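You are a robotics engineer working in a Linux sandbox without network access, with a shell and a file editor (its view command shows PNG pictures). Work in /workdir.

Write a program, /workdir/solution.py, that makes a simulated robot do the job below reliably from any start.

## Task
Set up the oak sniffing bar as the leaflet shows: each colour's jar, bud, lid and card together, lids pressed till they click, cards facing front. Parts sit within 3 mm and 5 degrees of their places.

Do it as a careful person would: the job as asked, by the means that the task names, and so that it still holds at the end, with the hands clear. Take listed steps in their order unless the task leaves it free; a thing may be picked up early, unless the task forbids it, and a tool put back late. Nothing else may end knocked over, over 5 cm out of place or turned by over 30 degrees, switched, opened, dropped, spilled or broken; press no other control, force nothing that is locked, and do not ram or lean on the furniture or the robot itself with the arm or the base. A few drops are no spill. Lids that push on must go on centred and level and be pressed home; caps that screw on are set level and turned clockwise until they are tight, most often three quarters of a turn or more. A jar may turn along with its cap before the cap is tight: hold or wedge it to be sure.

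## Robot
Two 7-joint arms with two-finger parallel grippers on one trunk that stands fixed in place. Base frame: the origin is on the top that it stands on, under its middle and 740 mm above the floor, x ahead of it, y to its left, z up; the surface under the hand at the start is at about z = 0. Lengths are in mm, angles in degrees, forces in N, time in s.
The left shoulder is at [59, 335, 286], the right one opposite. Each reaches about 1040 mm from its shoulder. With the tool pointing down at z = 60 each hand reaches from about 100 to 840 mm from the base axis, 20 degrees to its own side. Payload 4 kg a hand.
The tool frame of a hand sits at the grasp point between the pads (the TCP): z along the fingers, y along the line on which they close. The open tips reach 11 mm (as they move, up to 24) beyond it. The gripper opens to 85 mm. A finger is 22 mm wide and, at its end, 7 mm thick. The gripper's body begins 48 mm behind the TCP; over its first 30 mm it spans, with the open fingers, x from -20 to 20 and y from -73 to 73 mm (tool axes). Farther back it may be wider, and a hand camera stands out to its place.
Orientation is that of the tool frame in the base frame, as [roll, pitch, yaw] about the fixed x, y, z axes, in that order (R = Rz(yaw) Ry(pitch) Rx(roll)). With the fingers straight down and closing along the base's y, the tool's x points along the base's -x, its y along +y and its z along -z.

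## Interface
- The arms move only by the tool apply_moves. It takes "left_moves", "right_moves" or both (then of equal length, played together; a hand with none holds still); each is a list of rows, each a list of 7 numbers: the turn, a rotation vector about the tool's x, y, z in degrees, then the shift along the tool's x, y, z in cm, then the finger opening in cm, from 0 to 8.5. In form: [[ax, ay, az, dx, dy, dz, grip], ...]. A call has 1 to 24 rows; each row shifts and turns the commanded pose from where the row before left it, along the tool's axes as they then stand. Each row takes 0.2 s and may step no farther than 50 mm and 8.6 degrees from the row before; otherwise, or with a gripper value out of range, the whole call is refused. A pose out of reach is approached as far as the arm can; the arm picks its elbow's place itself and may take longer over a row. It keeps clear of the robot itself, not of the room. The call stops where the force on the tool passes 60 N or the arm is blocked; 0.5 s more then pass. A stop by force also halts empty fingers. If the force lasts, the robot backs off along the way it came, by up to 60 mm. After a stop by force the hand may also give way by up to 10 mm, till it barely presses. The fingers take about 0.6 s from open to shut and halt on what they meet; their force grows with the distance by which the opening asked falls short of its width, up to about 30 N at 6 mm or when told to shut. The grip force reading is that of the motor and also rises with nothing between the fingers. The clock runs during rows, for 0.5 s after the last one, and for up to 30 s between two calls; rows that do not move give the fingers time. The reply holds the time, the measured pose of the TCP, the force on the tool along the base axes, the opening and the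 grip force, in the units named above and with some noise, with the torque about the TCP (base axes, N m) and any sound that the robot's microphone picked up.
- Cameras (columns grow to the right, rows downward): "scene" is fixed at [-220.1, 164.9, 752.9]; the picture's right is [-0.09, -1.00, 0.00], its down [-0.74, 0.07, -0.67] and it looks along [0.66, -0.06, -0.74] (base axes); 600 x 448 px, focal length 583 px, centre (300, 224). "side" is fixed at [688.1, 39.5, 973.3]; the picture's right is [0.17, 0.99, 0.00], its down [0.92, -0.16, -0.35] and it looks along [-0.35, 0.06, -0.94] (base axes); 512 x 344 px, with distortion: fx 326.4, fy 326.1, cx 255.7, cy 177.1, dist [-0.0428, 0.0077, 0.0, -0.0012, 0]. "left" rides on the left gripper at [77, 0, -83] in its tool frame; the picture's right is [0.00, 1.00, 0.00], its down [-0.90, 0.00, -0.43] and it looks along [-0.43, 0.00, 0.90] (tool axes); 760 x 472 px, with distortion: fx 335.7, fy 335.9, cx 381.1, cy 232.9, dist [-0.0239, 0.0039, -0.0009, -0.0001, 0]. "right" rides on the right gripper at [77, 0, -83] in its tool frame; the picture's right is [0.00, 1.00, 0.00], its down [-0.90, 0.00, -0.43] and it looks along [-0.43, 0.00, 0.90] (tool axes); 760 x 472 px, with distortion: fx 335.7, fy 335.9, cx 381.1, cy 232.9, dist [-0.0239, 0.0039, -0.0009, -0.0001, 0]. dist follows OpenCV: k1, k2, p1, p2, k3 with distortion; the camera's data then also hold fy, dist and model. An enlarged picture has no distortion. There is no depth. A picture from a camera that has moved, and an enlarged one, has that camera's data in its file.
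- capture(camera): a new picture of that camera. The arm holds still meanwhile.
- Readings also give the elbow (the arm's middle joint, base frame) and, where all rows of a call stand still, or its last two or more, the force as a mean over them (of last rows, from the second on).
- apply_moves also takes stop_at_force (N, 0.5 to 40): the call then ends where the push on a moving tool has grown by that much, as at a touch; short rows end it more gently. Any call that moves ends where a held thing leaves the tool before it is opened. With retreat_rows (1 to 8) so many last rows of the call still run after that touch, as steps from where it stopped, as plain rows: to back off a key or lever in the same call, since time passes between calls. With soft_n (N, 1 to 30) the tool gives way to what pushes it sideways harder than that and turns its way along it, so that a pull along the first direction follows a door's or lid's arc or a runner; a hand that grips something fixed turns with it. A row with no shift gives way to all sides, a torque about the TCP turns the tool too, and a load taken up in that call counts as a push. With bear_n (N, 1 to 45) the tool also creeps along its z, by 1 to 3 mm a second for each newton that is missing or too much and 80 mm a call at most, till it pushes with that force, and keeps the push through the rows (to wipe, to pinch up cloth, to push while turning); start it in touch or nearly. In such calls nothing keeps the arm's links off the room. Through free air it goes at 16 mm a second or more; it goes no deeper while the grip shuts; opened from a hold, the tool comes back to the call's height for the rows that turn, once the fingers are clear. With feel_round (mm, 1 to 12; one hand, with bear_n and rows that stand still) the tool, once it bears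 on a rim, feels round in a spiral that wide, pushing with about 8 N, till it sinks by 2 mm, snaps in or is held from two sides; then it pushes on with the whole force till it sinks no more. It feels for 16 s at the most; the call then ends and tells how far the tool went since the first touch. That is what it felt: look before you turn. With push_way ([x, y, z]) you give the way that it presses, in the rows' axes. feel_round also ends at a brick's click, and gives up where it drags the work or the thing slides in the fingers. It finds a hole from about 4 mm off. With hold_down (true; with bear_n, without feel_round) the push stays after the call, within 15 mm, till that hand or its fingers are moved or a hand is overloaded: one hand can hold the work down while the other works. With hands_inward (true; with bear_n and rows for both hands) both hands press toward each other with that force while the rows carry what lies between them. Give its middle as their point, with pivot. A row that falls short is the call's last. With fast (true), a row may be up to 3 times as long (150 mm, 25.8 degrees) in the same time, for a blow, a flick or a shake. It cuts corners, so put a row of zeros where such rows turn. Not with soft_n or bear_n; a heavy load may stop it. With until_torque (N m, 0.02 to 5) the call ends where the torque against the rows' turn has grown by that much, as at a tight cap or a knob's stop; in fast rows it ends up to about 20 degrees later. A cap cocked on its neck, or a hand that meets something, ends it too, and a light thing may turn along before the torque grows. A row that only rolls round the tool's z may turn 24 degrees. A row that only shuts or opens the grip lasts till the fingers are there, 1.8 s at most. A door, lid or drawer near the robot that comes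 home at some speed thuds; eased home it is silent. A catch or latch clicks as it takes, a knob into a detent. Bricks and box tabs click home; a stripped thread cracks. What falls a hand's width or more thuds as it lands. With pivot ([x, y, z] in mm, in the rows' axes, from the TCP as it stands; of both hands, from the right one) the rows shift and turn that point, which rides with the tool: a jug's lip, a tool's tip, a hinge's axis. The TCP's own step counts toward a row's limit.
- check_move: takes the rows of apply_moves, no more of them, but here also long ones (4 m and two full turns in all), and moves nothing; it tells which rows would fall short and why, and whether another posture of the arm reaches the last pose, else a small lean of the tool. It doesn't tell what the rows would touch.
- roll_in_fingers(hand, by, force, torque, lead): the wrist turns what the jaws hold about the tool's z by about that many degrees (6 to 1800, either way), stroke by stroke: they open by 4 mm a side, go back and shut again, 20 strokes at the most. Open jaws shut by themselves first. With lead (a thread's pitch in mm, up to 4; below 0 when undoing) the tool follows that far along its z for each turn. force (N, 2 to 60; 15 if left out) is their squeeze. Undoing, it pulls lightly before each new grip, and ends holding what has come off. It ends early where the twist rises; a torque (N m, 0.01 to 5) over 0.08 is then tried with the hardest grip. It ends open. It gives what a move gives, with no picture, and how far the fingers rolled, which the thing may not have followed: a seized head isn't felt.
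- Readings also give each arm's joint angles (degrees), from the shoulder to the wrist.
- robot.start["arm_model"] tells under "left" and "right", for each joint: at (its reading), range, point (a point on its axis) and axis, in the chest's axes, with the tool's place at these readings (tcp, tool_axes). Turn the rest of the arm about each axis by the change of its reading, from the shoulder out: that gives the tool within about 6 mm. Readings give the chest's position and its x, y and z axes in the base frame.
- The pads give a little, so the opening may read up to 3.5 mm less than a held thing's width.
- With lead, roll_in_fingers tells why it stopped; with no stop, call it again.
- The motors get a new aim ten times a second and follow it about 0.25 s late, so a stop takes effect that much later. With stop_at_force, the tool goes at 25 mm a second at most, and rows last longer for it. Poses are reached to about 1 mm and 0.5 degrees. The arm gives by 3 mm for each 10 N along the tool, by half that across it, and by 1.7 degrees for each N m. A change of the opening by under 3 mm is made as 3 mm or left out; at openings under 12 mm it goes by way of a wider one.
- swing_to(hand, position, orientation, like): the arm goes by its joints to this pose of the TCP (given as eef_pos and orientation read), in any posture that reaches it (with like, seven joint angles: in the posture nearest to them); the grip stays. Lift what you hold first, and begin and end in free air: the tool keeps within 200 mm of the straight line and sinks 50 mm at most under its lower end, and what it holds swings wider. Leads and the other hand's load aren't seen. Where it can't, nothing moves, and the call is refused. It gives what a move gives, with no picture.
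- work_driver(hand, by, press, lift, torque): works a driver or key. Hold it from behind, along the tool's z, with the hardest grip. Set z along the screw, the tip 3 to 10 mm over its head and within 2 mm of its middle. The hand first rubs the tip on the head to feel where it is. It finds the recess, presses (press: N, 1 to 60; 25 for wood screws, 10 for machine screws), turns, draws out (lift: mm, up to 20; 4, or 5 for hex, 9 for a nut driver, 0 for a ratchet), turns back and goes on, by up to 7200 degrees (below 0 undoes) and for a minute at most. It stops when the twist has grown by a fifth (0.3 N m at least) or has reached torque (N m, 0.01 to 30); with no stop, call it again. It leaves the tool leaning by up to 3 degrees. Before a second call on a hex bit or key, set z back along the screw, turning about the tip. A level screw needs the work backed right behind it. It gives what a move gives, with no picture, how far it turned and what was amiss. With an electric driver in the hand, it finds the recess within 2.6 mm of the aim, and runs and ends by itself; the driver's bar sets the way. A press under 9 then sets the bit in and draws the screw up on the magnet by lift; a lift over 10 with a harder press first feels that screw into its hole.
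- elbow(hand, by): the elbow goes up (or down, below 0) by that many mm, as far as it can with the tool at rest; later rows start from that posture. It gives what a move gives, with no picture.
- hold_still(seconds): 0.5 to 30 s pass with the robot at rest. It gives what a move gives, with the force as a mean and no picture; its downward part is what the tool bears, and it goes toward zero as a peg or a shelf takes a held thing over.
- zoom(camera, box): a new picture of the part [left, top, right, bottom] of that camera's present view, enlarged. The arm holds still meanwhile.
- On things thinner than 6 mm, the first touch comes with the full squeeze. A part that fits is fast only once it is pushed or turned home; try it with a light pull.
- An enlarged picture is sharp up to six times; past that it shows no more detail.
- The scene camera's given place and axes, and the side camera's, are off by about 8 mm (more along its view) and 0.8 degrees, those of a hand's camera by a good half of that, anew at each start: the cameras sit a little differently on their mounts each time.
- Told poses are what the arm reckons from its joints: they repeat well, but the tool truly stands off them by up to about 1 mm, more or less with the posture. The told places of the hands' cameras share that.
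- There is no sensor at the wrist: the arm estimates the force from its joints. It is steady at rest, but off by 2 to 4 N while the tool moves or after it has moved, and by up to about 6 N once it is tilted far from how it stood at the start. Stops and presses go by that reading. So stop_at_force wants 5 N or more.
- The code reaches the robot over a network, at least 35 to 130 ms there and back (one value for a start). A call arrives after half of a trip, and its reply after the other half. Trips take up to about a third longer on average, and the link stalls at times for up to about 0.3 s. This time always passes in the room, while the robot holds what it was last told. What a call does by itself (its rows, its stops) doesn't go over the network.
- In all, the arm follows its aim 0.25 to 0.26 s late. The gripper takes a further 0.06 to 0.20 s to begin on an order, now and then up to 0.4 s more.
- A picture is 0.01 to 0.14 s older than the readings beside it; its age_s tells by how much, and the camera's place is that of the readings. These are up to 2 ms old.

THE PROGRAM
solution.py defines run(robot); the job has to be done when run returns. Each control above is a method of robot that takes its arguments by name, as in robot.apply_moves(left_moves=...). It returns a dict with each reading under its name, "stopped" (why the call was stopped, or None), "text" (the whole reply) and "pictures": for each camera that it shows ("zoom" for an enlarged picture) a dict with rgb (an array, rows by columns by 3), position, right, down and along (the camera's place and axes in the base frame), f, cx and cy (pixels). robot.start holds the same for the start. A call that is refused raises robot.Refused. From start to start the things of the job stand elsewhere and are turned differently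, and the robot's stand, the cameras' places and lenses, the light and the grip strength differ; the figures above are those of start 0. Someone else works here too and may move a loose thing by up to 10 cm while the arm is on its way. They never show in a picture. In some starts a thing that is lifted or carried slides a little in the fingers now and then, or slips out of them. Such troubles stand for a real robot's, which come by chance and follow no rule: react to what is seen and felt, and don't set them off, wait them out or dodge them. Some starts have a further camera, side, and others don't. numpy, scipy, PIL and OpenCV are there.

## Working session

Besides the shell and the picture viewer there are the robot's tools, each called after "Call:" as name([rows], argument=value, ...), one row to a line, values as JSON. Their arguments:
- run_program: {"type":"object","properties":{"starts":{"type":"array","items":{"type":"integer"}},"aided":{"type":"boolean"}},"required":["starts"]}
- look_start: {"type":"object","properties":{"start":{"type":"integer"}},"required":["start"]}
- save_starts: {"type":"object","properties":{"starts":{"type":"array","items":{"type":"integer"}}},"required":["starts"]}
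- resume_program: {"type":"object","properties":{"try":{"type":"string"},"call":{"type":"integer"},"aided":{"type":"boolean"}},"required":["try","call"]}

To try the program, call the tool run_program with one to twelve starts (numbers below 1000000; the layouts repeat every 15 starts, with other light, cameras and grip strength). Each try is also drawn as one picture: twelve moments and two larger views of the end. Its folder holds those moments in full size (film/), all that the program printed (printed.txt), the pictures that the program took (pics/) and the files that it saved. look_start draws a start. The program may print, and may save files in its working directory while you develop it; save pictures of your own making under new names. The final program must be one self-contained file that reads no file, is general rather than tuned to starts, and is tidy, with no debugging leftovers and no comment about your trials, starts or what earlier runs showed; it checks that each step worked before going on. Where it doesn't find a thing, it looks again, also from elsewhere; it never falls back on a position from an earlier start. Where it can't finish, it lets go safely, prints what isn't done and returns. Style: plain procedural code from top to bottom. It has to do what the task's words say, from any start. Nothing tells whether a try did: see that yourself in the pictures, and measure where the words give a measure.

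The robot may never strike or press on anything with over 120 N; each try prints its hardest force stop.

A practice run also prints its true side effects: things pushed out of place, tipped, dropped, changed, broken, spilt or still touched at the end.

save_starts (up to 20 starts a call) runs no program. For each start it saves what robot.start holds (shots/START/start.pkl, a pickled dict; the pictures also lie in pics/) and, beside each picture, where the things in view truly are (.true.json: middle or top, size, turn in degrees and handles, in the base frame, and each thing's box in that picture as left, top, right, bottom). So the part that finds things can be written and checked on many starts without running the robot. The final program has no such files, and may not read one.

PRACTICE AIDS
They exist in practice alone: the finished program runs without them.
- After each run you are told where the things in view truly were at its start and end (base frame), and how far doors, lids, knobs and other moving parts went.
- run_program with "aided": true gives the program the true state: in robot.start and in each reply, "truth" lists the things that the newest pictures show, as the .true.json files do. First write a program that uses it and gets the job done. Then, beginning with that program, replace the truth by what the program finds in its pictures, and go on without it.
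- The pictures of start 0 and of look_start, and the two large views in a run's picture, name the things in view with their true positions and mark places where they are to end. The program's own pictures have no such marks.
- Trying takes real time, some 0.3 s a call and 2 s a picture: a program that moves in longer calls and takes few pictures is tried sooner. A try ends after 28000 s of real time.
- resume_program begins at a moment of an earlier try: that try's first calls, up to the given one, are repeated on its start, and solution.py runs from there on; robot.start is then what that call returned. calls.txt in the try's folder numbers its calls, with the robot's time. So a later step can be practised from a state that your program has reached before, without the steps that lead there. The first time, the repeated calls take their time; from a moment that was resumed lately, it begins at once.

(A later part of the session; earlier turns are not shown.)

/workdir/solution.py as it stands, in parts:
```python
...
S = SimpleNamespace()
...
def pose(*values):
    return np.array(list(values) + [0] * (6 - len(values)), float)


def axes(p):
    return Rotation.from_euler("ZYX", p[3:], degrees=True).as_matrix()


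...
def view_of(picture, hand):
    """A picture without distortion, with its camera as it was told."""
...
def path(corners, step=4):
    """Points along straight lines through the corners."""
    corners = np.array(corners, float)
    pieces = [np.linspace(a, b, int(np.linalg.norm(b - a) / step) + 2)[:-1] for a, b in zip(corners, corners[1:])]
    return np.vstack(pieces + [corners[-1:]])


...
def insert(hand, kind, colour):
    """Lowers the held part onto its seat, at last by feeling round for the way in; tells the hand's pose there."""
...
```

```bash
cd /workdir && sed -n 1010,1540p solution.py
```

```text
            S.places[guise] = resting(close, *guise, place)
            return guise
    return None


def find_again(kind, colour):
    """Looks for a part in its seat, round the place where the hand last was, all over the table, and on the bar."""
    if kind == "card":
        slot = seat(kind, colour)
        if any(locate(view, kind, colour, slot[2], slot, 15)[0] > SEARCH[kind][2] for view in look_at_front(slot)):
            return S.done.add((kind, colour))
        return find_cards(list(look_round(LOOKOUTS)), [colour])
    views = look_down(hand_pose(S.active), 260)
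    for view in look_down(seat(kind, colour), 150):
        refit_bar(view)
        if kind == "bud" and holds_bud(view, colour):
            return S.done.add((kind, colour))
        if kind in ROUND and (place := measure(view, kind, colour, seat(kind, colour), 12)) is not None:
            S.places[kind, colour] = place
            return
    try:
        find(views, kind, colour)
    except Trouble:
        find(views, kind, colour, BAR_TOP)


# ---------------------------------------------------------------- taking a part

def tips_below(opening, pitch):
    """How far the lowest corner of the fingertips lies below the TCP."""
    return finger_reach(opening) * np.cos(np.radians(pitch)) + 11 * abs(np.sin(np.radians(pitch)))


def grasps(kind, place):
    """Hand poses that hold a thing standing at this place."""
    turns = range(0, 360, 15) if kind in ROUND and place[4] < 5 else (0, 180)
    height, along = TIP_HEIGHT[kind], (0, -20, 20) if kind == "flat" else (0,)
    tips = [pose(x, 0, max(height, min(height, 2.5) + 11 * abs(np.sin(np.radians(pitch)))), turn, pitch)
            for x in along for pitch in (0, 10, 20, 30, -10) for turn in turns]
    return [compose(compose(place, tip), pose(0, 0, finger_reach(WIDTH[kind]))) for tip in tips]


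def holds(hand, kind):
    """Whether the fingers bear on a part; a bud is held too lightly for that to be felt on the way."""
    return kind == "bud" or abs(reading(hand, "finger_gap") - WIDTH[kind]) < 3 and reading(hand, "finger_force") > 0.3


def check_hold(hand):
    if not holds(hand, S.load[hand][0]):
        raise Trouble("it has slipped out of the fingers")


def reach_for(kind, colour):
    """Brings an open hand right over a part, following it if it was moved; tells the hand and the grip's pose."""
    part = kind, colour
    ignore = [(kind, other) for other in COLOURS] if kind in ("bud", "card") else [part]
    for _ in range(5):
        place = S.places[part]
        if kind != "flat" and abs(place[2] - BAR_TOP) < 5:
            ignore = [part, ("bar", None), ("holder", None)]
        hands = [hand for hand in usable_hands() if kind not in SEATS or polar(hand, seat(*part))[0] > 255]
        hand, goal = approach(grasps(kind, place), OPEN[kind], 90, ignore, hands)
        grasp, views = compose(inverse(goal), place), []
        for _ in range(2):
            views.append(look(hand))
            S.places[part] = spot(views[-1], kind, colour)
            if np.linalg.norm((S.places[part] - place)[:3]) > 12 or abs(wrap(S.places[part][3] - place[3])) > 20:
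                break
            goal = compose(S.places[part], inverse(grasp))
            settle(hand, raised(goal, HEIGHT[kind] - TIP_HEIGHT[kind] + 16))
        else:
            if kind == "bud" and points_backwards(views[0], colour, S.places[part]):
                S.places[part][3] += 180
            if kind == "lid" and part in S.lifted and not shows_holes(views[1], S.places[part]):
                S.places[part] = compose(S.places[part], pose(0, 0, HEIGHT["lid"], 0, 0, 180))
            return hand, goal
    raise Trouble("it does not stay in its place")


def feel_ground(hand, goal):
    """Lowers the open fingers on both sides of a bud until they touch; tells the height of what it lies on."""
    lower(hand, goal[2] - 14, 6, 3)
    ground = hand_pose(hand)[2] - tips_below(S.opening[hand], goal[4])
    return ground + TRAY_FLOOR - TRAY_RIM if abs(ground - TRAY_RIM) < 2 else ground


def keeps_hold(hand, force):
    """Raises a pinched bud a little and waits; tells whether the fingers still bear on it with that force."""
    shift(hand, raised(hand_pose(hand), 5), 3)
    command("hold_still", seconds=3)
    return reading(hand, "finger_force") > force


def pinch_shoulders(hand, openings):
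    """On a bud's sloping shoulders the squeeze is hardly felt, so it ends a few steps after the first touch."""
    touches = 0
    for opening in openings:
        set_opening(hand, opening + 3.2, opening)
        touches += reading(hand, "finger_force") > 0.3
        if reading(hand, "finger_force") > 1.15 or touches > 4:
            break
    return keeps_hold(hand, 0.45)


def pinch_sides(hand, openings):
    """By its sides a bud is easily crushed, so the very first grip that is felt is tried, and only three more."""
    grip, touches = hand_pose(hand), 0
    for opening in openings:
        set_opening(hand, opening + 3.2, opening)
        if reading(hand, "finger_force") > 0.3:
            if keeps_hold(hand, 0.3):
                return True
            shift(hand, grip, 2)
            if (touches := touches + 1) > 3:
                break
    return False


def pinch(hand, ground):
    """Lines a bud up gently, and grips it a little tighter each time until it holds; tells the hand's pose.

    Once a bud has slipped out of the grip by its shoulders, buds are taken by their sides.
    """
    grip, (height, openings) = hand_pose(hand), S.bud_grip
    shift(hand, raised(grip, 4.5), 4)
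    set_opening(hand, 28, 24.8, 27.2, 24, 27.2, 23.2, 26.4, 22.4, 26)
    grip[2] = max(ground + height - abs(grip[4]) / 12 + tips_below(openings[0], grip[4]), grip[2] + 1.2)
    settle(hand, grip, across=1, up=0.3)
    grip = hand_pose(hand)
    if (pinch_shoulders if S.bud_grip is BY_SHOULDERS else pinch_sides)(hand, openings):
        return grip
    S.bud_grip = BY_SIDES
    raise Trouble("it slips out of the fingers")


def fetch(kind, colour):
    """Picks a part up; tells with which hand."""
    hand, goal = reach_for(kind, colour)
    place = S.places[kind, colour]
    if kind == "bud":
        ground = feel_ground(hand, goal)
        if ground > place[2] + 7:
            S.awkward.append((hand, goal))
            raise Trouble("the fingers met something")
        if abs(ground - place[2]) > 2:
            place[2] = ground
            lift(hand, 30)
            hand, goal = reach_for(kind, colour)
            place, ground = S.places[kind, colour], feel_ground(hand, goal)
        place[2] = ground
        S.origin = pinch(hand, ground)
    else:
        if lower(hand, goal[2], 8) > 3:
            S.awkward.append((hand, goal))
            raise Trouble("the fingers met something")
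        set_opening(hand, 0)
        if not holds(hand, kind):
            raise Trouble("the grip missed")
        S.origin = hand_pose(hand)
    S.first_grasp = compose(inverse(S.origin), place)
    if kind in ("bud", "flat", "lying"):
        S.first_grasp[[1, 3]] = 0, 180 * round(S.first_grasp[3] / 180)
    S.load[hand] = kind, S.first_grasp
    del S.places[kind, colour]
    S.lifted.add((kind, colour))
    lift(hand, 40)
    check_hold(hand)
    return hand


# ---------------------------------------------------------------- righting a part that has fallen

def hold_out(giver, options):
    """Holds the load out from one of the hand poses, and readies the other hand; tells the load's pose."""
    offer = approach(options, WIDTH[S.load[giver][0]], 0, [], [giver])[1]
    settle(giver, offer)
    check_hold(giver)
    S.active = OTHER[giver]
    unwind(S.active)
    return compose(offer, S.load[giver][1])


def free_spot(hand):
    """A pose at which the hand could set its load down upright in front of the bar or behind it."""
    spots = [pose(x, y, 0, yaw) for x, y, yaw in lattice(range(-210, 211, 70), (-130, 130), range(0, 360, 60))]
    options = [compose(compose(S.places["bar", None], place), inverse(S.first_grasp)) for place in spots]
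    return next((option for _, option in choices(options, 85, 40, [], [hand])), S.origin)


def take_over(giver, kind, place, grips, opening):
    """The other hand takes the part that is held out at this place; tells whether it got hold of it."""
    taker, before = approach([compose(grip, pose(0, 0, 55)) for grip in grips], opening, 0, [], [OTHER[giver]])
    settle(taker, before)
    shift(taker, compose(before, pose(0, 0, -55)), 10, stop_at_force=8)
    set_opening(taker, 0)
    if not holds(taker, kind):
        set_opening(taker, opening)
        shift(taker, compose(before, pose(0, 0, 80)))
        return False
    S.first_grasp = compose(inverse(hand_pose(taker)), place)
    S.load[giver], S.load[taker] = None, (kind, S.first_grasp)
    S.origin = free_spot(taker)
    set_opening(giver, 85)
    shift(giver, compose(hand_pose(giver), pose(0, 0, 70)))
    park(giver)
    return True


def pass_card(giver, colour, face):
    """Passes a card that is held by its edges to the other hand, which takes it by its top; tells that hand."""
    taker, meeting = OTHER[giver], pose(*MEETING, -90 * SIDE[giver], -45)
    printed_side = meeting if face == colour else compose(meeting, pose(0, 0, 3, 0, 0, 180))
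    for turn in (0, 180):
        hold_out(giver, [compose(compose(meeting, pose(0, 0, 0, turn)), inverse(S.load[giver][1]))])
        approach([compose(printed_side, pose(130, 0, 15, 0, 90))], 36, 0, [], [taker])
        views, ends = [look(taker)], (printed_side, compose(printed_side, pose(0, 0, 0, 180)))
        upright, upside_down = (refine(views, "flat", colour, end, (2, 5, 5, 1, 7, 2))[0] for end in ends)
        if upright > max(upside_down, 0.6):
            place = fit(views, "flat", colour, printed_side, (3, 3, 3, 3, 6, 2), (14, 8, 4, 3, 2))[0]
            card = compose(place, pose(-HEIGHT["card"] / 2, 0, 1.5, -90, 0, -90))
            if take_over(giver, "card", card, grasps("card", card)[:2], 36):
                return taker
    raise Trouble("the other hand does not get hold of its top")


def pass_jar(giver):
    """Offers each end of a jar that is held across its foot to the other hand, until that has its mouth."""
    meeting = pose(*MEETING, -90 * SIDE[giver], -45)
    jar = compose(meeting, pose(-8, 0, 25, 180, -90))
    for turn in (0, 180):
        hold_out(giver, [compose(compose(meeting, pose(0, 0, 0, turn)), inverse(S.load[giver][1]))])
        if take_over(giver, "jar", jar, grasps("jar", jar)[:1], OPEN["jar"]):
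            return OTHER[giver]
    raise Trouble("the other hand does not get hold of its mouth")


def pass_lid(giver):
    """Passes a lid that is held upside down to the other hand, face to face with the fingers crossed."""
    lid = hold_out(giver, [pose(*MEETING, 0, pitch, -90 * SIDE[giver]) for pitch in (45, -45)])
    grips = [compose(lid, grip) for grip in grasps("lid", pose())[:24]]
    across = [grip for grip in grips if abs(axes(grip)[:, 1] @ axes(hand_pose(giver))[:, 1]) < 0.14]
    if take_over(giver, "lid", lid, across, OPEN["lid"]):
        return OTHER[giver]
    raise Trouble("the other hand does not get hold of it")


# ---------------------------------------------------------------- setting a part in

def aim(hand, kind, colour, height):
    """Brings the held part to so much above its seat, by pictures that show both; tells the hand's pose at the seat."""
    for _ in range(5):
        check_hold(hand)
        view = look(hand)
        refit_bar(view)
        if kind != "bud":
            refit_load(view, colour)
        now, target = compose(hand_pose(hand), S.load[hand][1]), seat(kind, colour)
        if kind in ROUND:
            target[3] = now[3]
        elif kind == "bud":
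            target[3] += 180 * round(wrap(now[3] - target[3]) / 180)
        goal = compose(target, inverse(S.load[hand][1]))
        error = raised(target, height) - now
        if np.hypot(*error[:2]) < 0.6 and abs(error[2]) < 3 and abs(wrap(error[3])) < 0.5:
            break
        settle(hand, raised(goal, height), S.load[hand][1][:3], 0.4)
    return goal


def carry(hand, kind, colour):
    """Takes the held part over its seat; a bud goes there end for end only if the arm cannot turn it the right way."""
    turns = range(0, 360, 15) if kind in ROUND else (0, 180) if kind == "bud" else (0,)
    options = [compose(seat(kind, colour) + pose(0, 0, 0, turn), inverse(S.load[hand][1])) for turn in turns]
    above, ignore = ENTRY[kind] + 45, [(other, colour) for other in SEATS]
    if kind == "bud" and choices(options[:1], WIDTH[kind], above, ignore, [hand]):
        options = options[:1] if route(hand, raised(options[0], above), above) else options
    approach(options, WIDTH[kind], above, ignore, [hand])


def insert(hand, kind, colour):
    """Lowers the held part onto its seat, at last by feeling round for the way in; tells the hand's pose there."""
    for feel in (False, False, True, True, True):
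        goal = aim(hand, kind, colour, ENTRY[kind] + 8)
        if lower(hand, goal[2] - 4, 8, 3) > 4 + ENTRY[kind] / 2 and feel:
            play(hand, [[0] * 7] * 2, bear_n=6, feel_round=3)
        check_hold(hand)
        if (left := hand_pose(hand)[2] - goal[2]) < ENTRY[kind] / 2:
            return raised(goal, left)
        lift(hand, 10)
    raise Trouble("it does not go in")


def insert_bud(hand, colour):
    """Lowers a bud to just above the jar's floor, or as far as the fingers fit in; tells the hand's pose there."""
    for _ in range(5):
        goal = raised(aim(hand, "bud", colour, ENTRY["bud"] + 8), 1.1)
        if S.bud_grip is BY_SIDES:
            goal[2] = JAR_RIM - 4.5 + tips_below(S.opening[hand], goal[4])
        if lower(hand, goal[2] + 2, 8, 3) < 4:
            return goal
        lift(hand, 10)
    raise Trouble("it does not go in")


def let_go_of_bud(hand, grip):
    """The jar leaves the fingers little room to open, so they narrow again once they are off the bud."""
    settle(hand, grip, across=0.7, up=0.4)
    set_opening(hand, S.opening[hand] + 3.2)
    lift(hand, 3.5)
    set_opening(hand, S.opening[hand] - 3.2)


def let_go_of_card(hand, colour, grip, back):
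    """Rests a card against the back of its slot with a slight lean, and eases the grip before it opens."""
    slot = seat("card", colour)
    leaning = compose(compose(slot, pose(0, back, 0, 0, 0, -0.75)), compose(inverse(slot), grip))
    shift(hand, raised(leaning, 3), 3)
    shift(hand, leaning, 1.5)
    set_opening(hand, 2.4)
    shift(hand, raised(leaning, -0.6), 1.5)
    set_opening(hand, 30)
    S.checked -= {("card", other) for other in COLOURS}


def put(hand, kind, colour):
    carry(hand, kind, colour)
    grip = insert_bud(hand, colour) if kind == "bud" else insert(hand, kind, colour)
    S.load[hand], S.places[kind, colour] = None, seat(kind, colour)
    if kind == "card":
        let_go_of_card(hand, colour, grip, 0.6)
    elif kind == "bud":
        let_go_of_bud(hand, grip)
    else:
        set_opening(hand, OPEN[kind])
    lift(hand, 60)


def stroke_bud(colour, options, move):
    """Bears lightly on a bud with the shut fingertips, from one of the hand poses, and makes a move with them."""
    hand, start = approach(options, 0, 45, [(other, colour) for other in SEATS])
    settle(hand, raised(start, 20), (0, 0, -finger_reach(0)))
    if lower(hand, start[2] + 4, 6, 3) < 3:
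        shift(hand, start, 0.7)
    else:
        start[2] = hand_pose(hand)[2]
    shift(hand, start + pose(*axes(seat("bud", colour))[:2] @ move[:3], 0, move[3]), 1)
    lift(hand, 25, 5)


def slide_bud(colour, place, aside, slack):
    """Slides a bud, a little more firmly each time, until it lies so far beside its jar's middle; tells its pose."""
    for effort in np.linspace(0, 1, 10 + int(abs(place[3]) / 25)):
        error = place - pose(0, aside)
        if np.hypot(*error[:2]) < (1.3 + 0.7 * effort) * slack and abs(error[3]) < (1.5 + 1.5 * effort) * slack:
            return place
        start = place[:3] / max(oval(place, *ROOM_IN_JAR), 1)
        end = (start - error[:3]) / max(oval(start - error[:3], *ROOM_IN_JAR), 1)
        tips = pose(*start[:2], HEIGHT["bud"] - 1.4 - 1.5 * effort)
        stroke_bud(colour, over_jar(colour, tips), pose(*end - start, -np.clip(place[3], -30, 30)))
        place = look_into_jar(colour)[0]
    raise Trouble("it does not stay where it is slid in its jar")


def roll_back(colour, place):
    """Tips a bud from side to side with a fingertip's edge, until the side that was up in the tray is up again."""
    way = -1 if place[1] > 0 else 1
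    for behind in (2.2, 2.8, 1.6) * 5:
        place = slide_bud(colour, place, -7 * way, 2)
        edge = pose(0, place[1] - behind * way, HEIGHT["bud"] - 3.3, 0, 0, 15 * way)
        stroke_bud(colour, over_jar(colour, compose(edge, pose(0, 7 * way))), pose(0, 4.5 * way - edge[1]))
        place, likeness = look_into_jar(colour)
        if likeness > SAME_SIDE:
            return
    raise Trouble("it does not roll back")


def arrange_bud(colour):
    """Makes a bud lie in the middle of its jar as it lay in the tray."""
    place, likeness = look_into_jar(colour)
    if likeness < SAME_SIDE:
        attempt(f"{colour} bud", roll_back, colour, place)
        place = look_into_jar(colour)[0]
    slide_bud(colour, place, 0, 1)
    S.checked.add(("bud", colour))


def straighten(colour):
    """Looks at a card in its slot from the front, and stands it up anew for as long as it tips over."""
    hand, grip = approach(grasps("card", seat("card", colour)), 30, 45, [("card", colour)])
    grasp = compose(inverse(grip), seat("card", colour))
    for back in (1, 0.5, 1.4, 0.8, 0.1) * 2:
        shift(hand, compose(compose(seat("card", colour), pose(0, -18, 40)), inverse(grasp)))
        view = look(hand)
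        refit_bar(view)
        if abs(top_offset(view, colour)) < 4.6:
            return S.checked.add(("card", colour))
        grip = compose(seat("card", colour), inverse(grasp))
        settle(hand, raised(grip, 35))
        if lower(hand, grip[2], 8) > 3:
            raise Trouble("the fingers met something")
        set_opening(hand, 0)
        if not holds(hand, "card"):
            S.done.remove(("card", colour))
            raise Trouble("it is not in its slot")
        let_go_of_card(hand, colour, raised(grip, hand_pose(hand)[2] - grip[2]), back)
        lift(hand, 40)
    S.awkward.append((hand, grip))
    raise Trouble("it does not stay upright")


def sits(view, kind, colour):
    """Tells whether a jar or a lid is in the middle of its seat."""
    place = measure(view, kind, colour, seat(kind, colour), 12)
    if place is None:
        raise Trouble("it is not seen in its seat")
    S.places[kind, colour] = place
    return np.hypot(*to_local(seat(kind, colour), place[:3])[:2]) < 2.3


def press(colour):
    """Presses a lid down with both fingertips, harder each time, until it clicks."""
    options = [seat("lid", colour) + pose(0, 0, 16 + finger_reach(38), turn) for turn in range(0, 360, 15)]
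    hand, goal = approach(options, 38, 30, [(other, colour) for other in SEATS])
    refit_bar(look(hand))
    goal[:2] = seat("lid", colour)[:2]
    settle(hand, raised(goal, 8))
    if 1 < lower(hand, goal[2] - 3, 6, 2) < 6.5:
        for force in (15, 25, 35, 45):
            if S.clicks == 0:
                play(hand, [[0, 0, 0, 0, 0, 0, 3.8]] * 5, bear_n=force)
    lift(hand, 50)
    if S.clicks == 0:
        raise Trouble("it does not click")


# ---------------------------------------------------------------- the job

def set_up(kind, colour):
    """Brings a part from where it is into its seat, and checks it there."""
    guise = (kind, colour) if (kind, colour) in S.places else None
    if guise is None and kind != "bud" and (kind, colour) in S.lifted:
        guise = find_fallen(kind, colour)
    if guise is None:
        S.searches[kind, colour] += 1
        find_again(kind, colour)
        del S.searches[kind, colour]
        return
    if kind == "bud" and colour not in S.portraits and (kind, colour) not in S.lifted:
        portray(colour)
    hand = fetch(*guise)
    if guise[0] == "flat":
        hand = pass_card(hand, colour, guise[1])
    elif guise[0] == "lying":
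        hand = pass_jar(hand)
    elif abs(S.first_grasp[5]) > 90:
        hand = pass_lid(hand)
    S.clicks = 0
    put(hand, kind, colour)
    view = look(hand)
    refit_bar(view)
    if kind == "bud" and not holds_bud(view, colour):
        raise Trouble("it is not seen in its jar")
    if kind in ROUND and not sits(view, kind, colour):
        return
    if kind == "lid":
        press(colour)
    del S.places[kind, colour]
    S.done.add((kind, colour))
    if kind == "card":
        straighten(colour)


def free_hand():
    """Sets down what the hand still holds, if it can where it was taken from, opens the fingers and rises."""
    hand = next((hand for hand in SIDE if S.load[hand]), S.active)
    use(hand)
    if S.load[hand] and holds(hand, S.load[hand][0]):
        kind = S.load[hand][0]
        with suppress(Trouble):
            approach([S.origin], WIDTH[kind], 40, [("holder", None), *[("card", colour) for colour in COLOURS]], [hand])
            settle(hand, raised(S.origin, 25))
        lower(hand, S.origin[2] + 2 * (kind == "bud"), 6, 3)
    if S.opening[hand] < OPEN["card"] or S.load[hand]:
        set_opening(hand, min(reading(hand, "finger_gap") + 18, 85))
    S.load[hand] = None
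    lift(hand, 60)


def attempt(subject, step, *arguments):
    """Takes a step; after a trouble it says so and frees the hand. Tells whether the step went through."""
    try:
        step(*arguments)
        return True
    except Trouble as trouble:
        print(f"Trouble with the {subject}: {trouble}")
    with suppress(Trouble):
        free_hand()
    return False


def due(kind, colour):
    """Whether a part is still to be set up and not lost, and what it rests in or covers is there."""
    needs = {"bud": "jar", "lid": "bud"}
    ready = kind not in needs or (needs[kind], colour) in S.done
    return ready and (kind, colour) not in S.done and S.searches[kind, colour] < 4


def run(robot):
    S.robot, S.readings, S.active, S.clicks, S.bud_grip = robot, robot.start, "right", 0, BY_SHOULDERS
    S.opening, S.load, S.mount = dict.fromkeys(SIDE, 85), dict.fromkeys(SIDE), dict.fromkeys(SIDE, pose())
    S.places, S.portraits, S.searches, S.awkward = {}, {}, Counter(), []
    S.lifted, S.done, S.checked = set(), set(), set()
    finish = {"bud": arrange_bud, "card": straighten}
    if any(attempt("survey", survey) for _ in range(3)):
        for kind in SEATS:
            for colour in np.repeat(COLOURS, 6).tolist() * 4:
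                if due(kind, colour) and not attempt(f"{colour} {kind}", set_up, kind, colour):
                    S.places.pop((kind, colour), None)
            for colour in COLOURS * {"bud": 2, "card": 8}.get(kind, 0):
                if (kind, colour) in S.done - S.checked:
                    attempt(f"{colour} {kind}", finish[kind], colour)
    attempt("arm", park, S.active)
    for kind in SEATS:
        for colour in COLOURS:
            if (kind, colour) not in S.done:
                print(f"Not done: the {colour} {kind} is not set in")
            elif kind in finish and (kind, colour) not in S.checked:
                print(f"Not done: the {colour} {kind} is set in, but not seen to sit true")
```

```bash
cd /workdir && ls runs/120_start159/pics | grep png | tail -90 | tr '\n' ' '; echo; wc -l runs/120_start159/calls.txt; sed -n 690,760p runs/120_start159/calls.txt | cut -c1-200
```

```text
585_left.png 591_left.png 597_left.png 600_left.png 609_left.png 612_left.png 620_left.png 622_left.png 629_left.png 635_left.png 637_left.png 645_left.png 649_left.png 661_left.png 664_left.png 666_left.png 673_left.png 676_left.png 678_left.png 684_left.png 690_left.png 699_left.png 705_left.png 709_left.png 712_left.png 715_left.png 719_left.png 725_left.png 731_left.png 738_left.png 742_left.png 744_left.png 760_right.png 763_right.png 767_right.png 773_left.png 777_left.png 780_left.png 785_left.png 788_left.png 791_left.png 795_left.png 798_left.png 801_left.png 805_left.png 809_left.png 814_right.png 819_right.png 822_right.png 825_right.png 829_right.png 832_right.png 835_right.png 839_right.png 842_right.png 848_left.png 859_left.png 862_left.png 866_left.png 871_right.png 875_right.png 880_right.png 883_right.png 887_right.png 894_left.png 898_left.png 903_right.png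 906_right.png 909_right.png 912_right.png 916_right.png 919_right.png 923_right.png 926_right.png 930_right.png 933_right.png 937_right.png 941_right.png 947_left.png 951_left.png 956_right.png 960_right.png 963_right.png 966_right.png 970_right.png 974_right.png 978_right.png 981_right.png 987_left.png 997_left.png 
1377 runs/120_start159/calls.txt
690 1009.8 s capture
691 1011.6 s apply_moves
692 1028.9 s apply_moves
693 1029.8 s apply_moves
694 1029.9 s check_move
695 1034.0 s apply_moves
696 1035.2 s apply_moves
697 1037.2 s apply_moves
698 1038.4 s apply_moves
699 1039.9 s apply_moves
700 1040.1 s check_move
701 1046.3 s apply_moves
702 1047.6 s apply_moves
703 1047.7 s check_move
704 1052.6 s apply_moves
705 1052.7 s capture
706 1053.0 s check_move
707 1056.6 s apply_moves
708 1056.7 s capture
709 1057.0 s check_move
710 1062.4 s apply_moves
711 1063.7 s apply_moves
712 1063.8 s capture
713 1064.0 s check_move
714 1069.5 s apply_moves
715 1072.0 s apply_moves
716 1072.1 s check_move
717 1076.5 s apply_moves
718 1076.7 s capture
719 1076.8 s check_move
720 1082.3 s apply_moves
721 1083.5 s apply_moves
722 1083.7 s capture
723 1084.4 s check_move
724 1088.7 s apply_moves
725 1088.8 s capture
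726 1089.1 s check_move
727 1094.5 s apply_moves
728 1095.8 s apply_moves
729 1096.0 s capture
730 1096.2 s check_move
731 1099.8 s apply_moves
732 1099.9 s capture
733 1102.1 s check_move
734 1106.9 s apply_moves
735 1107.1 s capture
736 1107.3 s check_move
737 1112.8 s apply_moves
738 1114.0 s apply_moves
739 1114.1 s capture
740 1114.3 s check_move
741 1118.0 s apply_moves
742 1118.1 s capture
743 1123.0 s check_move
744 1127.8 s apply_moves
745 1128.0 s capture
746 1128.3 s check_move
747 1134.0 s apply_moves
748 1136.4 s apply_moves
749 1136.5 s capture
750 1136.7 s check_move
751 1142.2 s apply_moves
752 1143.4 s apply_moves
753 1143.6 s capture
754 1143.8 s check_move
755 1148.8 s apply_moves
756 1148.9 s check_move
757 1152.6 s apply_moves
758 1152.7 s capture
759 1153.0 s check_move
760 1158.5 s apply_moves
```

```bash
cd /workdir && python3 - <<'E'
from PIL import Image, ImageDraw
import glob
names=['684','690','699','705','709','712','715','719','725','731','738','744']
W,H=507,315
im=Image.new('RGB',(W*3,H*4))
for i,n in enumerate(names):
    p=Image.open(f'runs/120_start159/pics/{n}_left.png').convert('RGB').resize((W,H))
    ImageDraw.Draw(p).text((4,4),n,fill=(255,0,0))
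    im.paste(p,((i%3)*W,(i//3)*H))
im.save('dev/v159.png')
E
```

```text
(no output)
```

View /workdir/dev/v159.png

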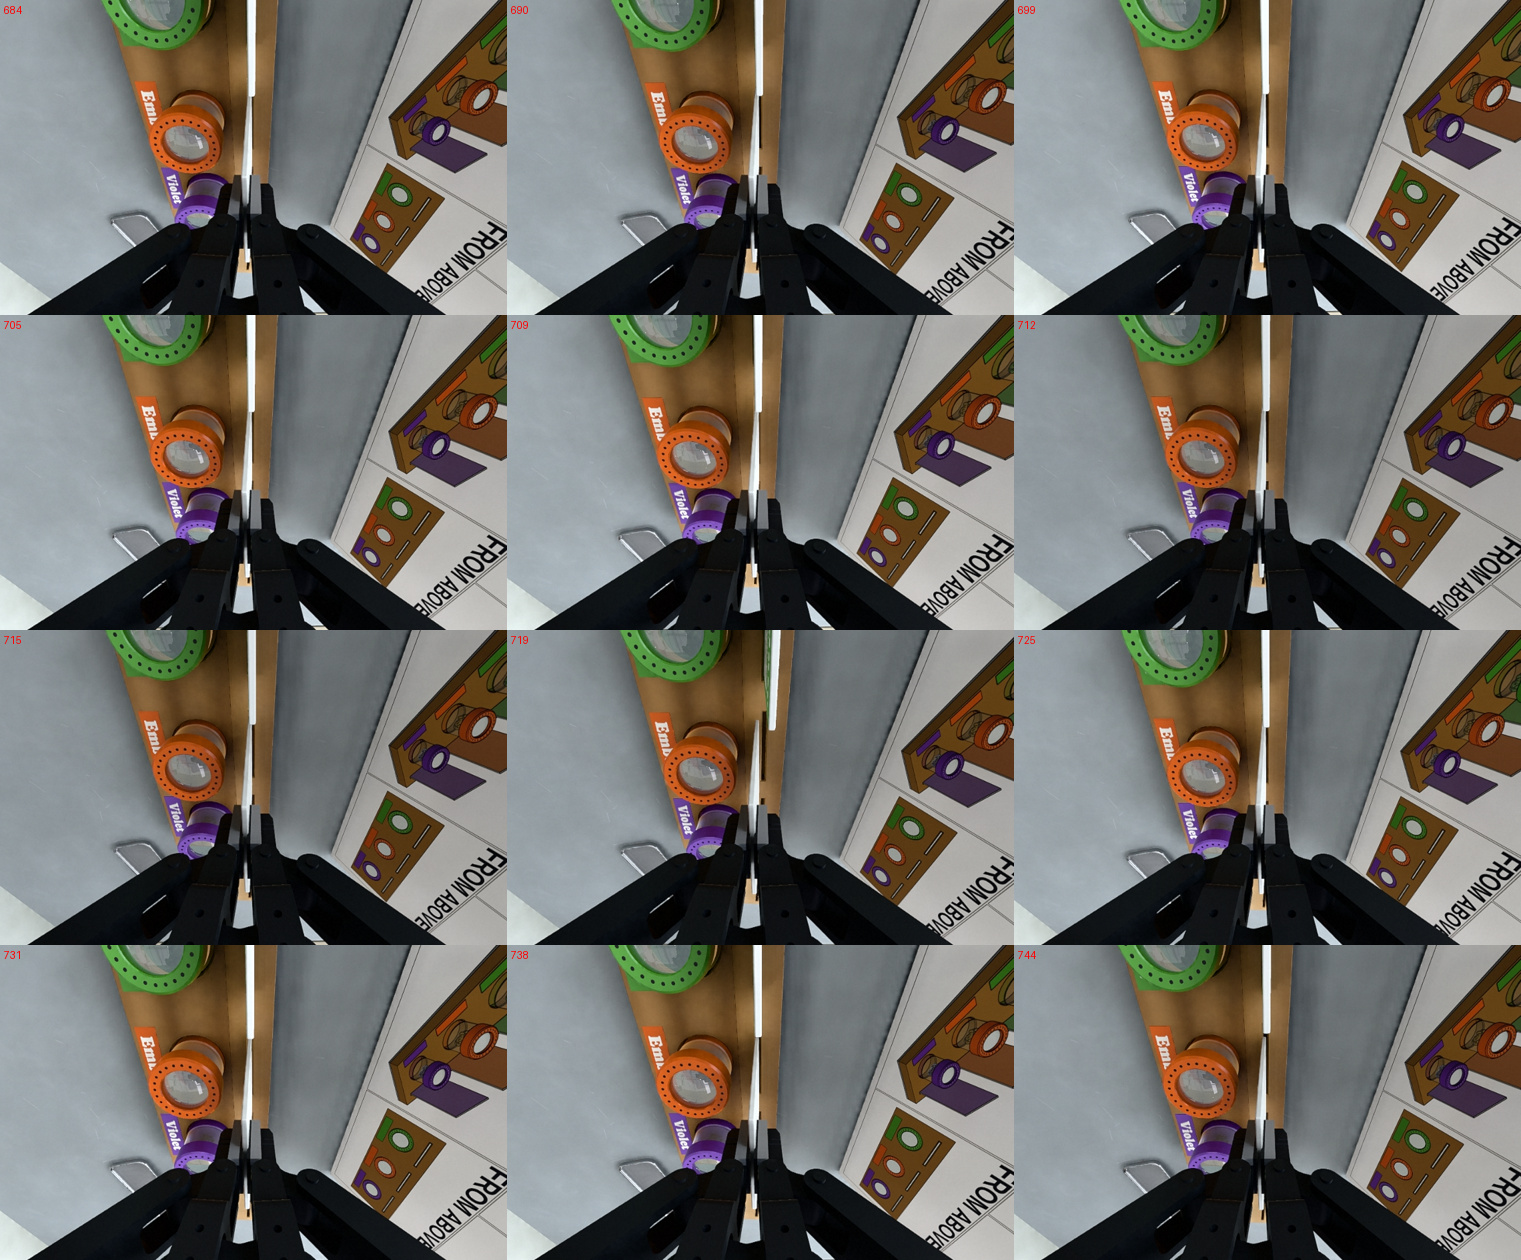

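```bash
cd /workdir && python3 - <<'E'
from PIL import Image, ImageDraw
names=['661','664','666','673','676','678','684','690','699','719','731','744']
box=(330,90,430,430)
s=3
W,H=(box[2]-box[0])*s,(box[3]-box[1])*s
im=Image.new('RGB',(W*6,H*2))
for i,n in enumerate(names):
    p=Image.open(f'runs/120_start159/pics/{n}_left.png').convert('RGB').crop(box).resize((W,H),Image.LANCZOS)
    ImageDraw.Draw(p).text((4,4),n,fill=(255,0,0))
    im.paste(p,((i%6)*W,(i//6)*H))
im=im.resize((im.width*3//4,im.height*3//4))
im.save('dev/v159b.png')
E
sed -n 560,700p runs/120_start159/calls.txt | awk '{printf "%s:%s:%s  ", $1,$2,substr($4,1,5)}'; cat runs/120_start159/pics/684_left.json | head -40
```

```text
560:837.7:check  561:841.8:apply  562:841.9:captu  563:843.6:apply  564:845.7:apply  565:847.3:apply  566:848.5:apply  567:848.7:check  568:851.3:apply  569:851.5:captu  570:854.1:apply  571:854.2:captu  572:855.6:apply  573:858.4:apply  574:859.6:apply  575:860.9:apply  576:861.1:check  577:865.0:apply  578:865.2:captu  579:867.5:apply  580:868.3:apply  581:869.1:apply  582:870.0:apply  583:870.9:apply  584:871.0:captu  585:872.1:apply  586:872.2:captu  587:875.1:apply  588:876.1:apply  589:877.2:apply  590:878.3:apply  591:879.1:apply  592:880.4:apply  593:881.6:apply  594:881.7:captu  595:882.1:check  596:884.5:apply  597:885.3:apply  598:885.5:captu  599:887.3:apply  600:889.7:apply  601:891.1:apply  602:892.2:apply  603:893.4:apply  604:894.5:apply  605:895.3:apply  606:897.0:apply  607:898.2:apply  608:899.0:apply  609:899.2:captu  610:899.5:check  611:903.5:apply  612:903.6:captu  613:906.2:apply  614:906.4:captu  615:907.3:apply  616:910.3:apply  617:911.8:apply  618:913.2:apply  619:913.4:check  620:917.2:apply  621:917.3:captu  622:919.6:apply  623:920.5:apply  624:920.6:captu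  625:921.8:apply  626:921.9:captu  627:923.0:apply  628:923.9:apply  629:924.7:apply  630:925.5:apply  631:926.4:apply  632:926.5:captu  633:927.7:apply  634:928.6:apply  635:929.4:apply  636:930.3:apply  637:931.1:apply  638:931.3:captu  639:932.5:apply  640:933.3:apply  641:934.2:apply  642:935.2:apply  643:936.1:apply  644:937.7:apply  645:938.6:apply  646:938.7:captu  647:940.0:apply  648:940.9:apply  649:942.5:apply  650:944.0:apply  651:944.9:apply  652:945.0:captu  653:946.1:apply  654:947.0:apply  655:947.8:apply  656:948.0:captu  657:949.3:apply  658:950.1:apply  659:950.3:captu  660:952.5:apply  661:953.3:apply  662:953.4:captu  663:955.5:apply  664:972.6:apply  665:973.5:apply  666:973.6:captu  667:974.7:apply  668:975.6:apply  669:976.5:apply  670:977.3:apply  671:978.2:apply  672:978.3:captu  673:979.6:apply  674:980.5:apply  675:981.4:apply  676:982.2:apply  677:983.0:apply  678:983.2:captu  679:984.4:apply  680:985.2:apply  681:986.1:apply  682:986.9:apply  683:988.0:apply  684:988.2:captu  685:990.2:apply  686:1007.5:apply  687:1008.3:apply  688:1008.5:captu  689:1009.7:apply  690:1009.8:captu  691:1011.6:apply  692:1028.9:apply  693:1029.8:apply  694:1029.9:check  695:1034.0:apply  696:1035.2:apply  697:1037.2:apply  698:1038.4:apply  699:1039.9:apply  700:1040.1:check  {"position": [326.4, 51.6, 210.6], "right": [0.7351, 0.678, 0.001], "down": [0.5471, -0.5941, 0.5896], "along": [0.4004, -0.4329, -0.8077], "f": 335.7, "cx": 381.1, "cy": 232.9, "fy": 335.9, "dist": [-0.0239, 0.0039, -0.0009, -0.0001, 0], "model": "radial", "age_s": 0.017}
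```

View /workdir/dev/v159b.png

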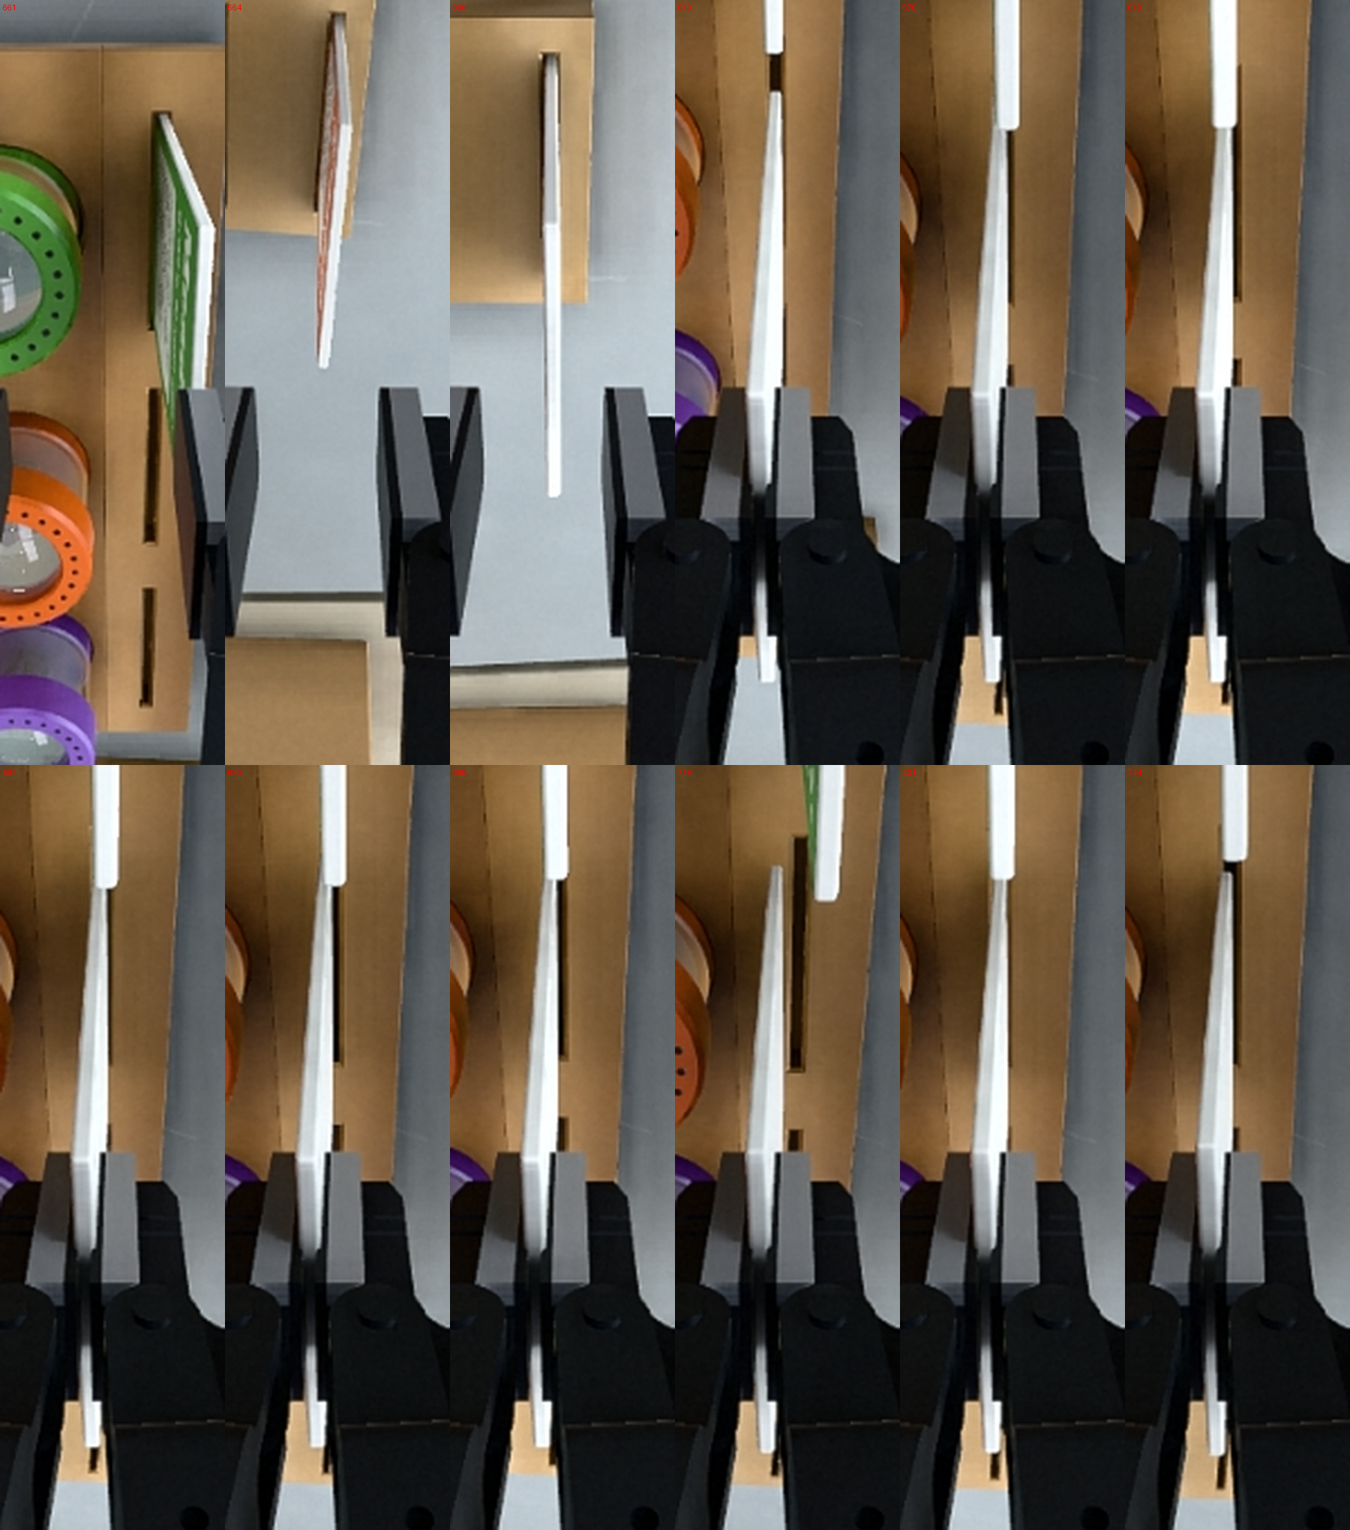

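```bash
cd /workdir && cat > dev/t159.py <<'E'
import sys, json, numpy as np
from PIL import Image
sys.path.insert(0,'.')
import solution as s
from scipy.optimize import least_squares
s.S.mount={'left':s.pose(),'right':s.pose()}
def load(n,run='120_start159'):
    d=json.load(open(f'runs/{run}/pics/{n}.json')); d['rgb']=np.array(Image.open(f'runs/{run}/pics/{n}.png').convert('RGB'))
    return s.view_of(d,n.split('_')[1])
def rows(x,z,p):
    a=np.radians(p); R=np.array([[np.cos(a),np.sin(a)],[-np.sin(a),np.cos(a)]])
    pts=np.array([(35,88),(35,-27),(-35,-27)])+(x,z)
    pts=pts@R.T+(0,23.8)-(77,-83)
    t=np.arctan2(.43,.90)
    down=pts@(-np.cos(t),-np.sin(t)); al=pts@(-np.sin(t),np.cos(t))
    y=down/al
    return 232.9+335.9*y*(1-0.0239*y*y)
for p in (0,10,-10): print(p,rows(0,0,p))
for name,obs in (('673',(130.4,264.7,393.1)),('719',(135.3,262.4,395.3)),('744',(137.5,260.7,397))):
    print(name,least_squares(lambda v:rows(*v)-obs,(0,0,10)).x)
for n in '629 635 637 645 649 664 666 673 676 678 684 690 699 705 709 712 715 719 725 731 738 742 744'.split():
    v=load(n+'_left'); print(n, np.round(v.told[:3],1), round(np.degrees(np.arccos(-s.axes(v.told)[2,2])),2), round(np.degrees(np.arcsin(s.axes(v.told)[2,0])),2), round(np.degrees(np.arctan2(*s.axes(v.told)[1::-1,0])),2))
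E
python3 dev/t159.py; grep 159 dev/e120.txt
```

```text
0 [153.16858592 245.92742881 417.6703509 ]
10 [128.75667743 273.88183039 409.23104587]
-10 [177.45120453 222.01176497 422.94361082]
673 [-4.13049676  8.59817553 10.2327707 ]
719 [-4.60412169  8.72958729  8.64035993]
744 [-4.34215487  8.31488291  7.70854446]
629 [262.1 124.1 248.3] 35.45 0.19 42.05
635 [262.1 122.5 216.3] 34.6 0.13 42.55
637 [262.7 122.  216.2] 34.59 0.11 42.05
645 [263.6 124.4 256.3] 35.04 -0.48 42.26
649 [260.8  98.4 250.1] 25.45 -0.02 42.26
664 [ 522.1 -118.   273.6] 35.37 0.22 44.44
666 [ 528.3 -111.5  227.2] 35.58 -0.04 39.67
673 [326.6  54.5 249.3] 35.65 -0.1 42.24
676 [325.3  52.2 215. ] 35.26 0.26 42.21
678 [326.9  53.7 212.1] 36.18 -0.66 42.2
684 [326.4  51.6 210.6] 36.13 0.06 42.69
690 [326.8  51.3 212.3] 35.79 -0.3 42.19
699 [326.8  52.4 214.2] 36.14 -0.31 42.02
705 [326.   52.5 211.2] 36.4 0.0 42.46
709 [325.4  51.9 212.2] 36.07 0.34 42.46
712 [326.5  51.9 211.6] 36.11 -0.31 42.37
715 [326.1  52.2 214.1] 36.2 -0.21 42.29
719 [321.7  48.7 210.2] 35.97 -0.36 43.16
725 [327.1  50.7 216.8] 33.83 0.05 42.12
731 [328.   50.4 211. ] 35.49 0.1 42.49
738 [328.4  49.9 210.9] 35.59 -0.0 42.17
742 [323.9  48.1 209.9] 35.72 -0.53 43.09
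744 [329.9  47.4 211.4] 34.66 -0.11 42.57
157 442 55 -76 411 146 409 146 -80 461 159 -76 435 53 433 53 -77 484 66 -76 458 -41 457 -41 -78 508 -28 -76
```

```bash
cd /workdir && python3 - <<'E'
from PIL import Image, ImageDraw
names=['629','635','637','673','719','744']
box=(330,90,430,430)
s=3
W,H=(box[2]-box[0])*s,(box[3]-box[1])*s
im=Image.new('RGB',(W*6,H))
for i,n in enumerate(names):
    p=Image.open(f'runs/120_start159/pics/{n}_left.png').convert('RGB').crop(box).resize((W,H),Image.LANCZOS)
    ImageDraw.Draw(p).text((4,4),n,fill=(255,0,0))
    im.paste(p,((i%6)*W,(i//6)*H))
im=im.resize((im.width*3//4,im.height*3//4))
im.save('dev/v159b.png')
E
cat dev/mk.sh; cat dev/final.sh; ls dev | tr '\n' ' '; cat dev/x23.py
```

```text
cd /workdir; cat dev/p[1-4]*.py dev/hook.py dev/spy.py > solution.py; python -c "import solution"
cd /workdir; cat dev/p[1-4]*.py > solution.py; python3 -c "import solution"
b10.sh base0.py c1.py cam.py consts.txt cur.py e084.txt e097.txt e1.py e112.txt e113.txt e120.txt e2.py e3.py e4.py e5.py e6.py e7.py e8.py e9.py final.sh geo1.pkl geo1.py go.py hook.py judge.py lay.py m1.png m112.png m118.png m2.png mk.sh mkres.py mont.py off.py old old10 old11 old12 old2 old3 old4 old5 old6 old7 old8 old9 p1_head.py p2_move.py p3a_view.py p3b_find.py p3c_fit.py p3d_look.py p4_steps.py pinches.py restore.py sol_113.py sol_120.py spy.py stub.py sub.py t1.py t10.py t11.py t12.pkl t12.py t13.py t14.py t15.py t159.py t16.pkl t16.py t17.py t18.py t19.pkl t19.py t2.py t20.py t21.py t22.py t23.pkl t23.py t24.py t25.py t26.pkl t26.py t27.py t28.py t29.py t3.py t30.py t31.py t32.py t33.py t34.py t35.py t36.py t37.py t38.py t39.pkl t39.py t4.py t40.py t5.py t6.py t7.pkl t7.py t8.py t9.py v159.png v159b.png x1.py x10.py x11.py x12.py x13.py x14.py x15.py x16.py x17.py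 x18.py x19.py x2.py x20.py x21.py x22.py x23.py x3.py x4.py x5.py x6.py x7.py x8.py x9.py xb.py 
def _run(robot):
    S.robot, S.readings, S.active, S.clicks, S.bud_grip = robot, robot.start, "right", 0, BY_SHOULDERS
    S.opening, S.load, S.mount = dict.fromkeys(SIDE, 85), dict.fromkeys(SIDE), dict.fromkeys(SIDE, pose())
    S.places, S.portraits, S.searches, S.awkward = {}, {}, Counter(), []
    S.lifted, S.done, S.checked = set(), set(), set()
    rng=np.random.default_rng(int(abs(robot.start['pictures']['scene']['position'][0])*100))
    survey(); D=[]
    def trial(c):
        h=fetch('card',c); put(h,'card',c); del S.places['card',c]; S.done.add(('card',c))
        hand, grip = approach(grasps("card", seat("card", c)), 30, 45, [("card", c)])
        grasp = compose(inverse(grip), seat("card", c))
        for i in range(28):
            lean,back,ease,dz,up=rng.choice([0,.35,.7,1]),rng.choice([0,.5,1]),rng.choice([0,1.9,2.6]),rng.choice([0,-.4]),rng.choice([0,15])
            slot=seat("card", c); grip = raised(compose(slot, inverse(grasp)),up)
            shift(hand, raised(grip, 35)); shift(hand,grip,10); set_opening(hand,0)
            if not holds(hand,'card'): raise Trouble('lost')
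            grip=raised(grip, hand_pose(hand)[2] - grip[2]+dz)
            leaning = compose(compose(slot, pose(0, back, 0, 0, 0, -lean)), compose(inverse(slot), grip))
            shift(hand, raised(leaning, 3), 3); shift(hand, leaning, 1.5)
            if ease: set_opening(hand, ease); shift(hand, raised(leaning, -0.6), 1.5)
            f=reading(hand,'finger_force'); set_opening(hand,30); lift(hand,40)
            command('capture',camera=hand); LOG.pop(); o=off('card',c)
            D.append((lean,back,ease,dz,up,hand=='left',f,o[0][1],o[2]))
    for c in COLOURS: attempt(c,trial,c)
    pickle.dump(D,open('cards.pkl','wb')); print(''.join('.' if d[-1]<3 else 'x' for d in D))
```

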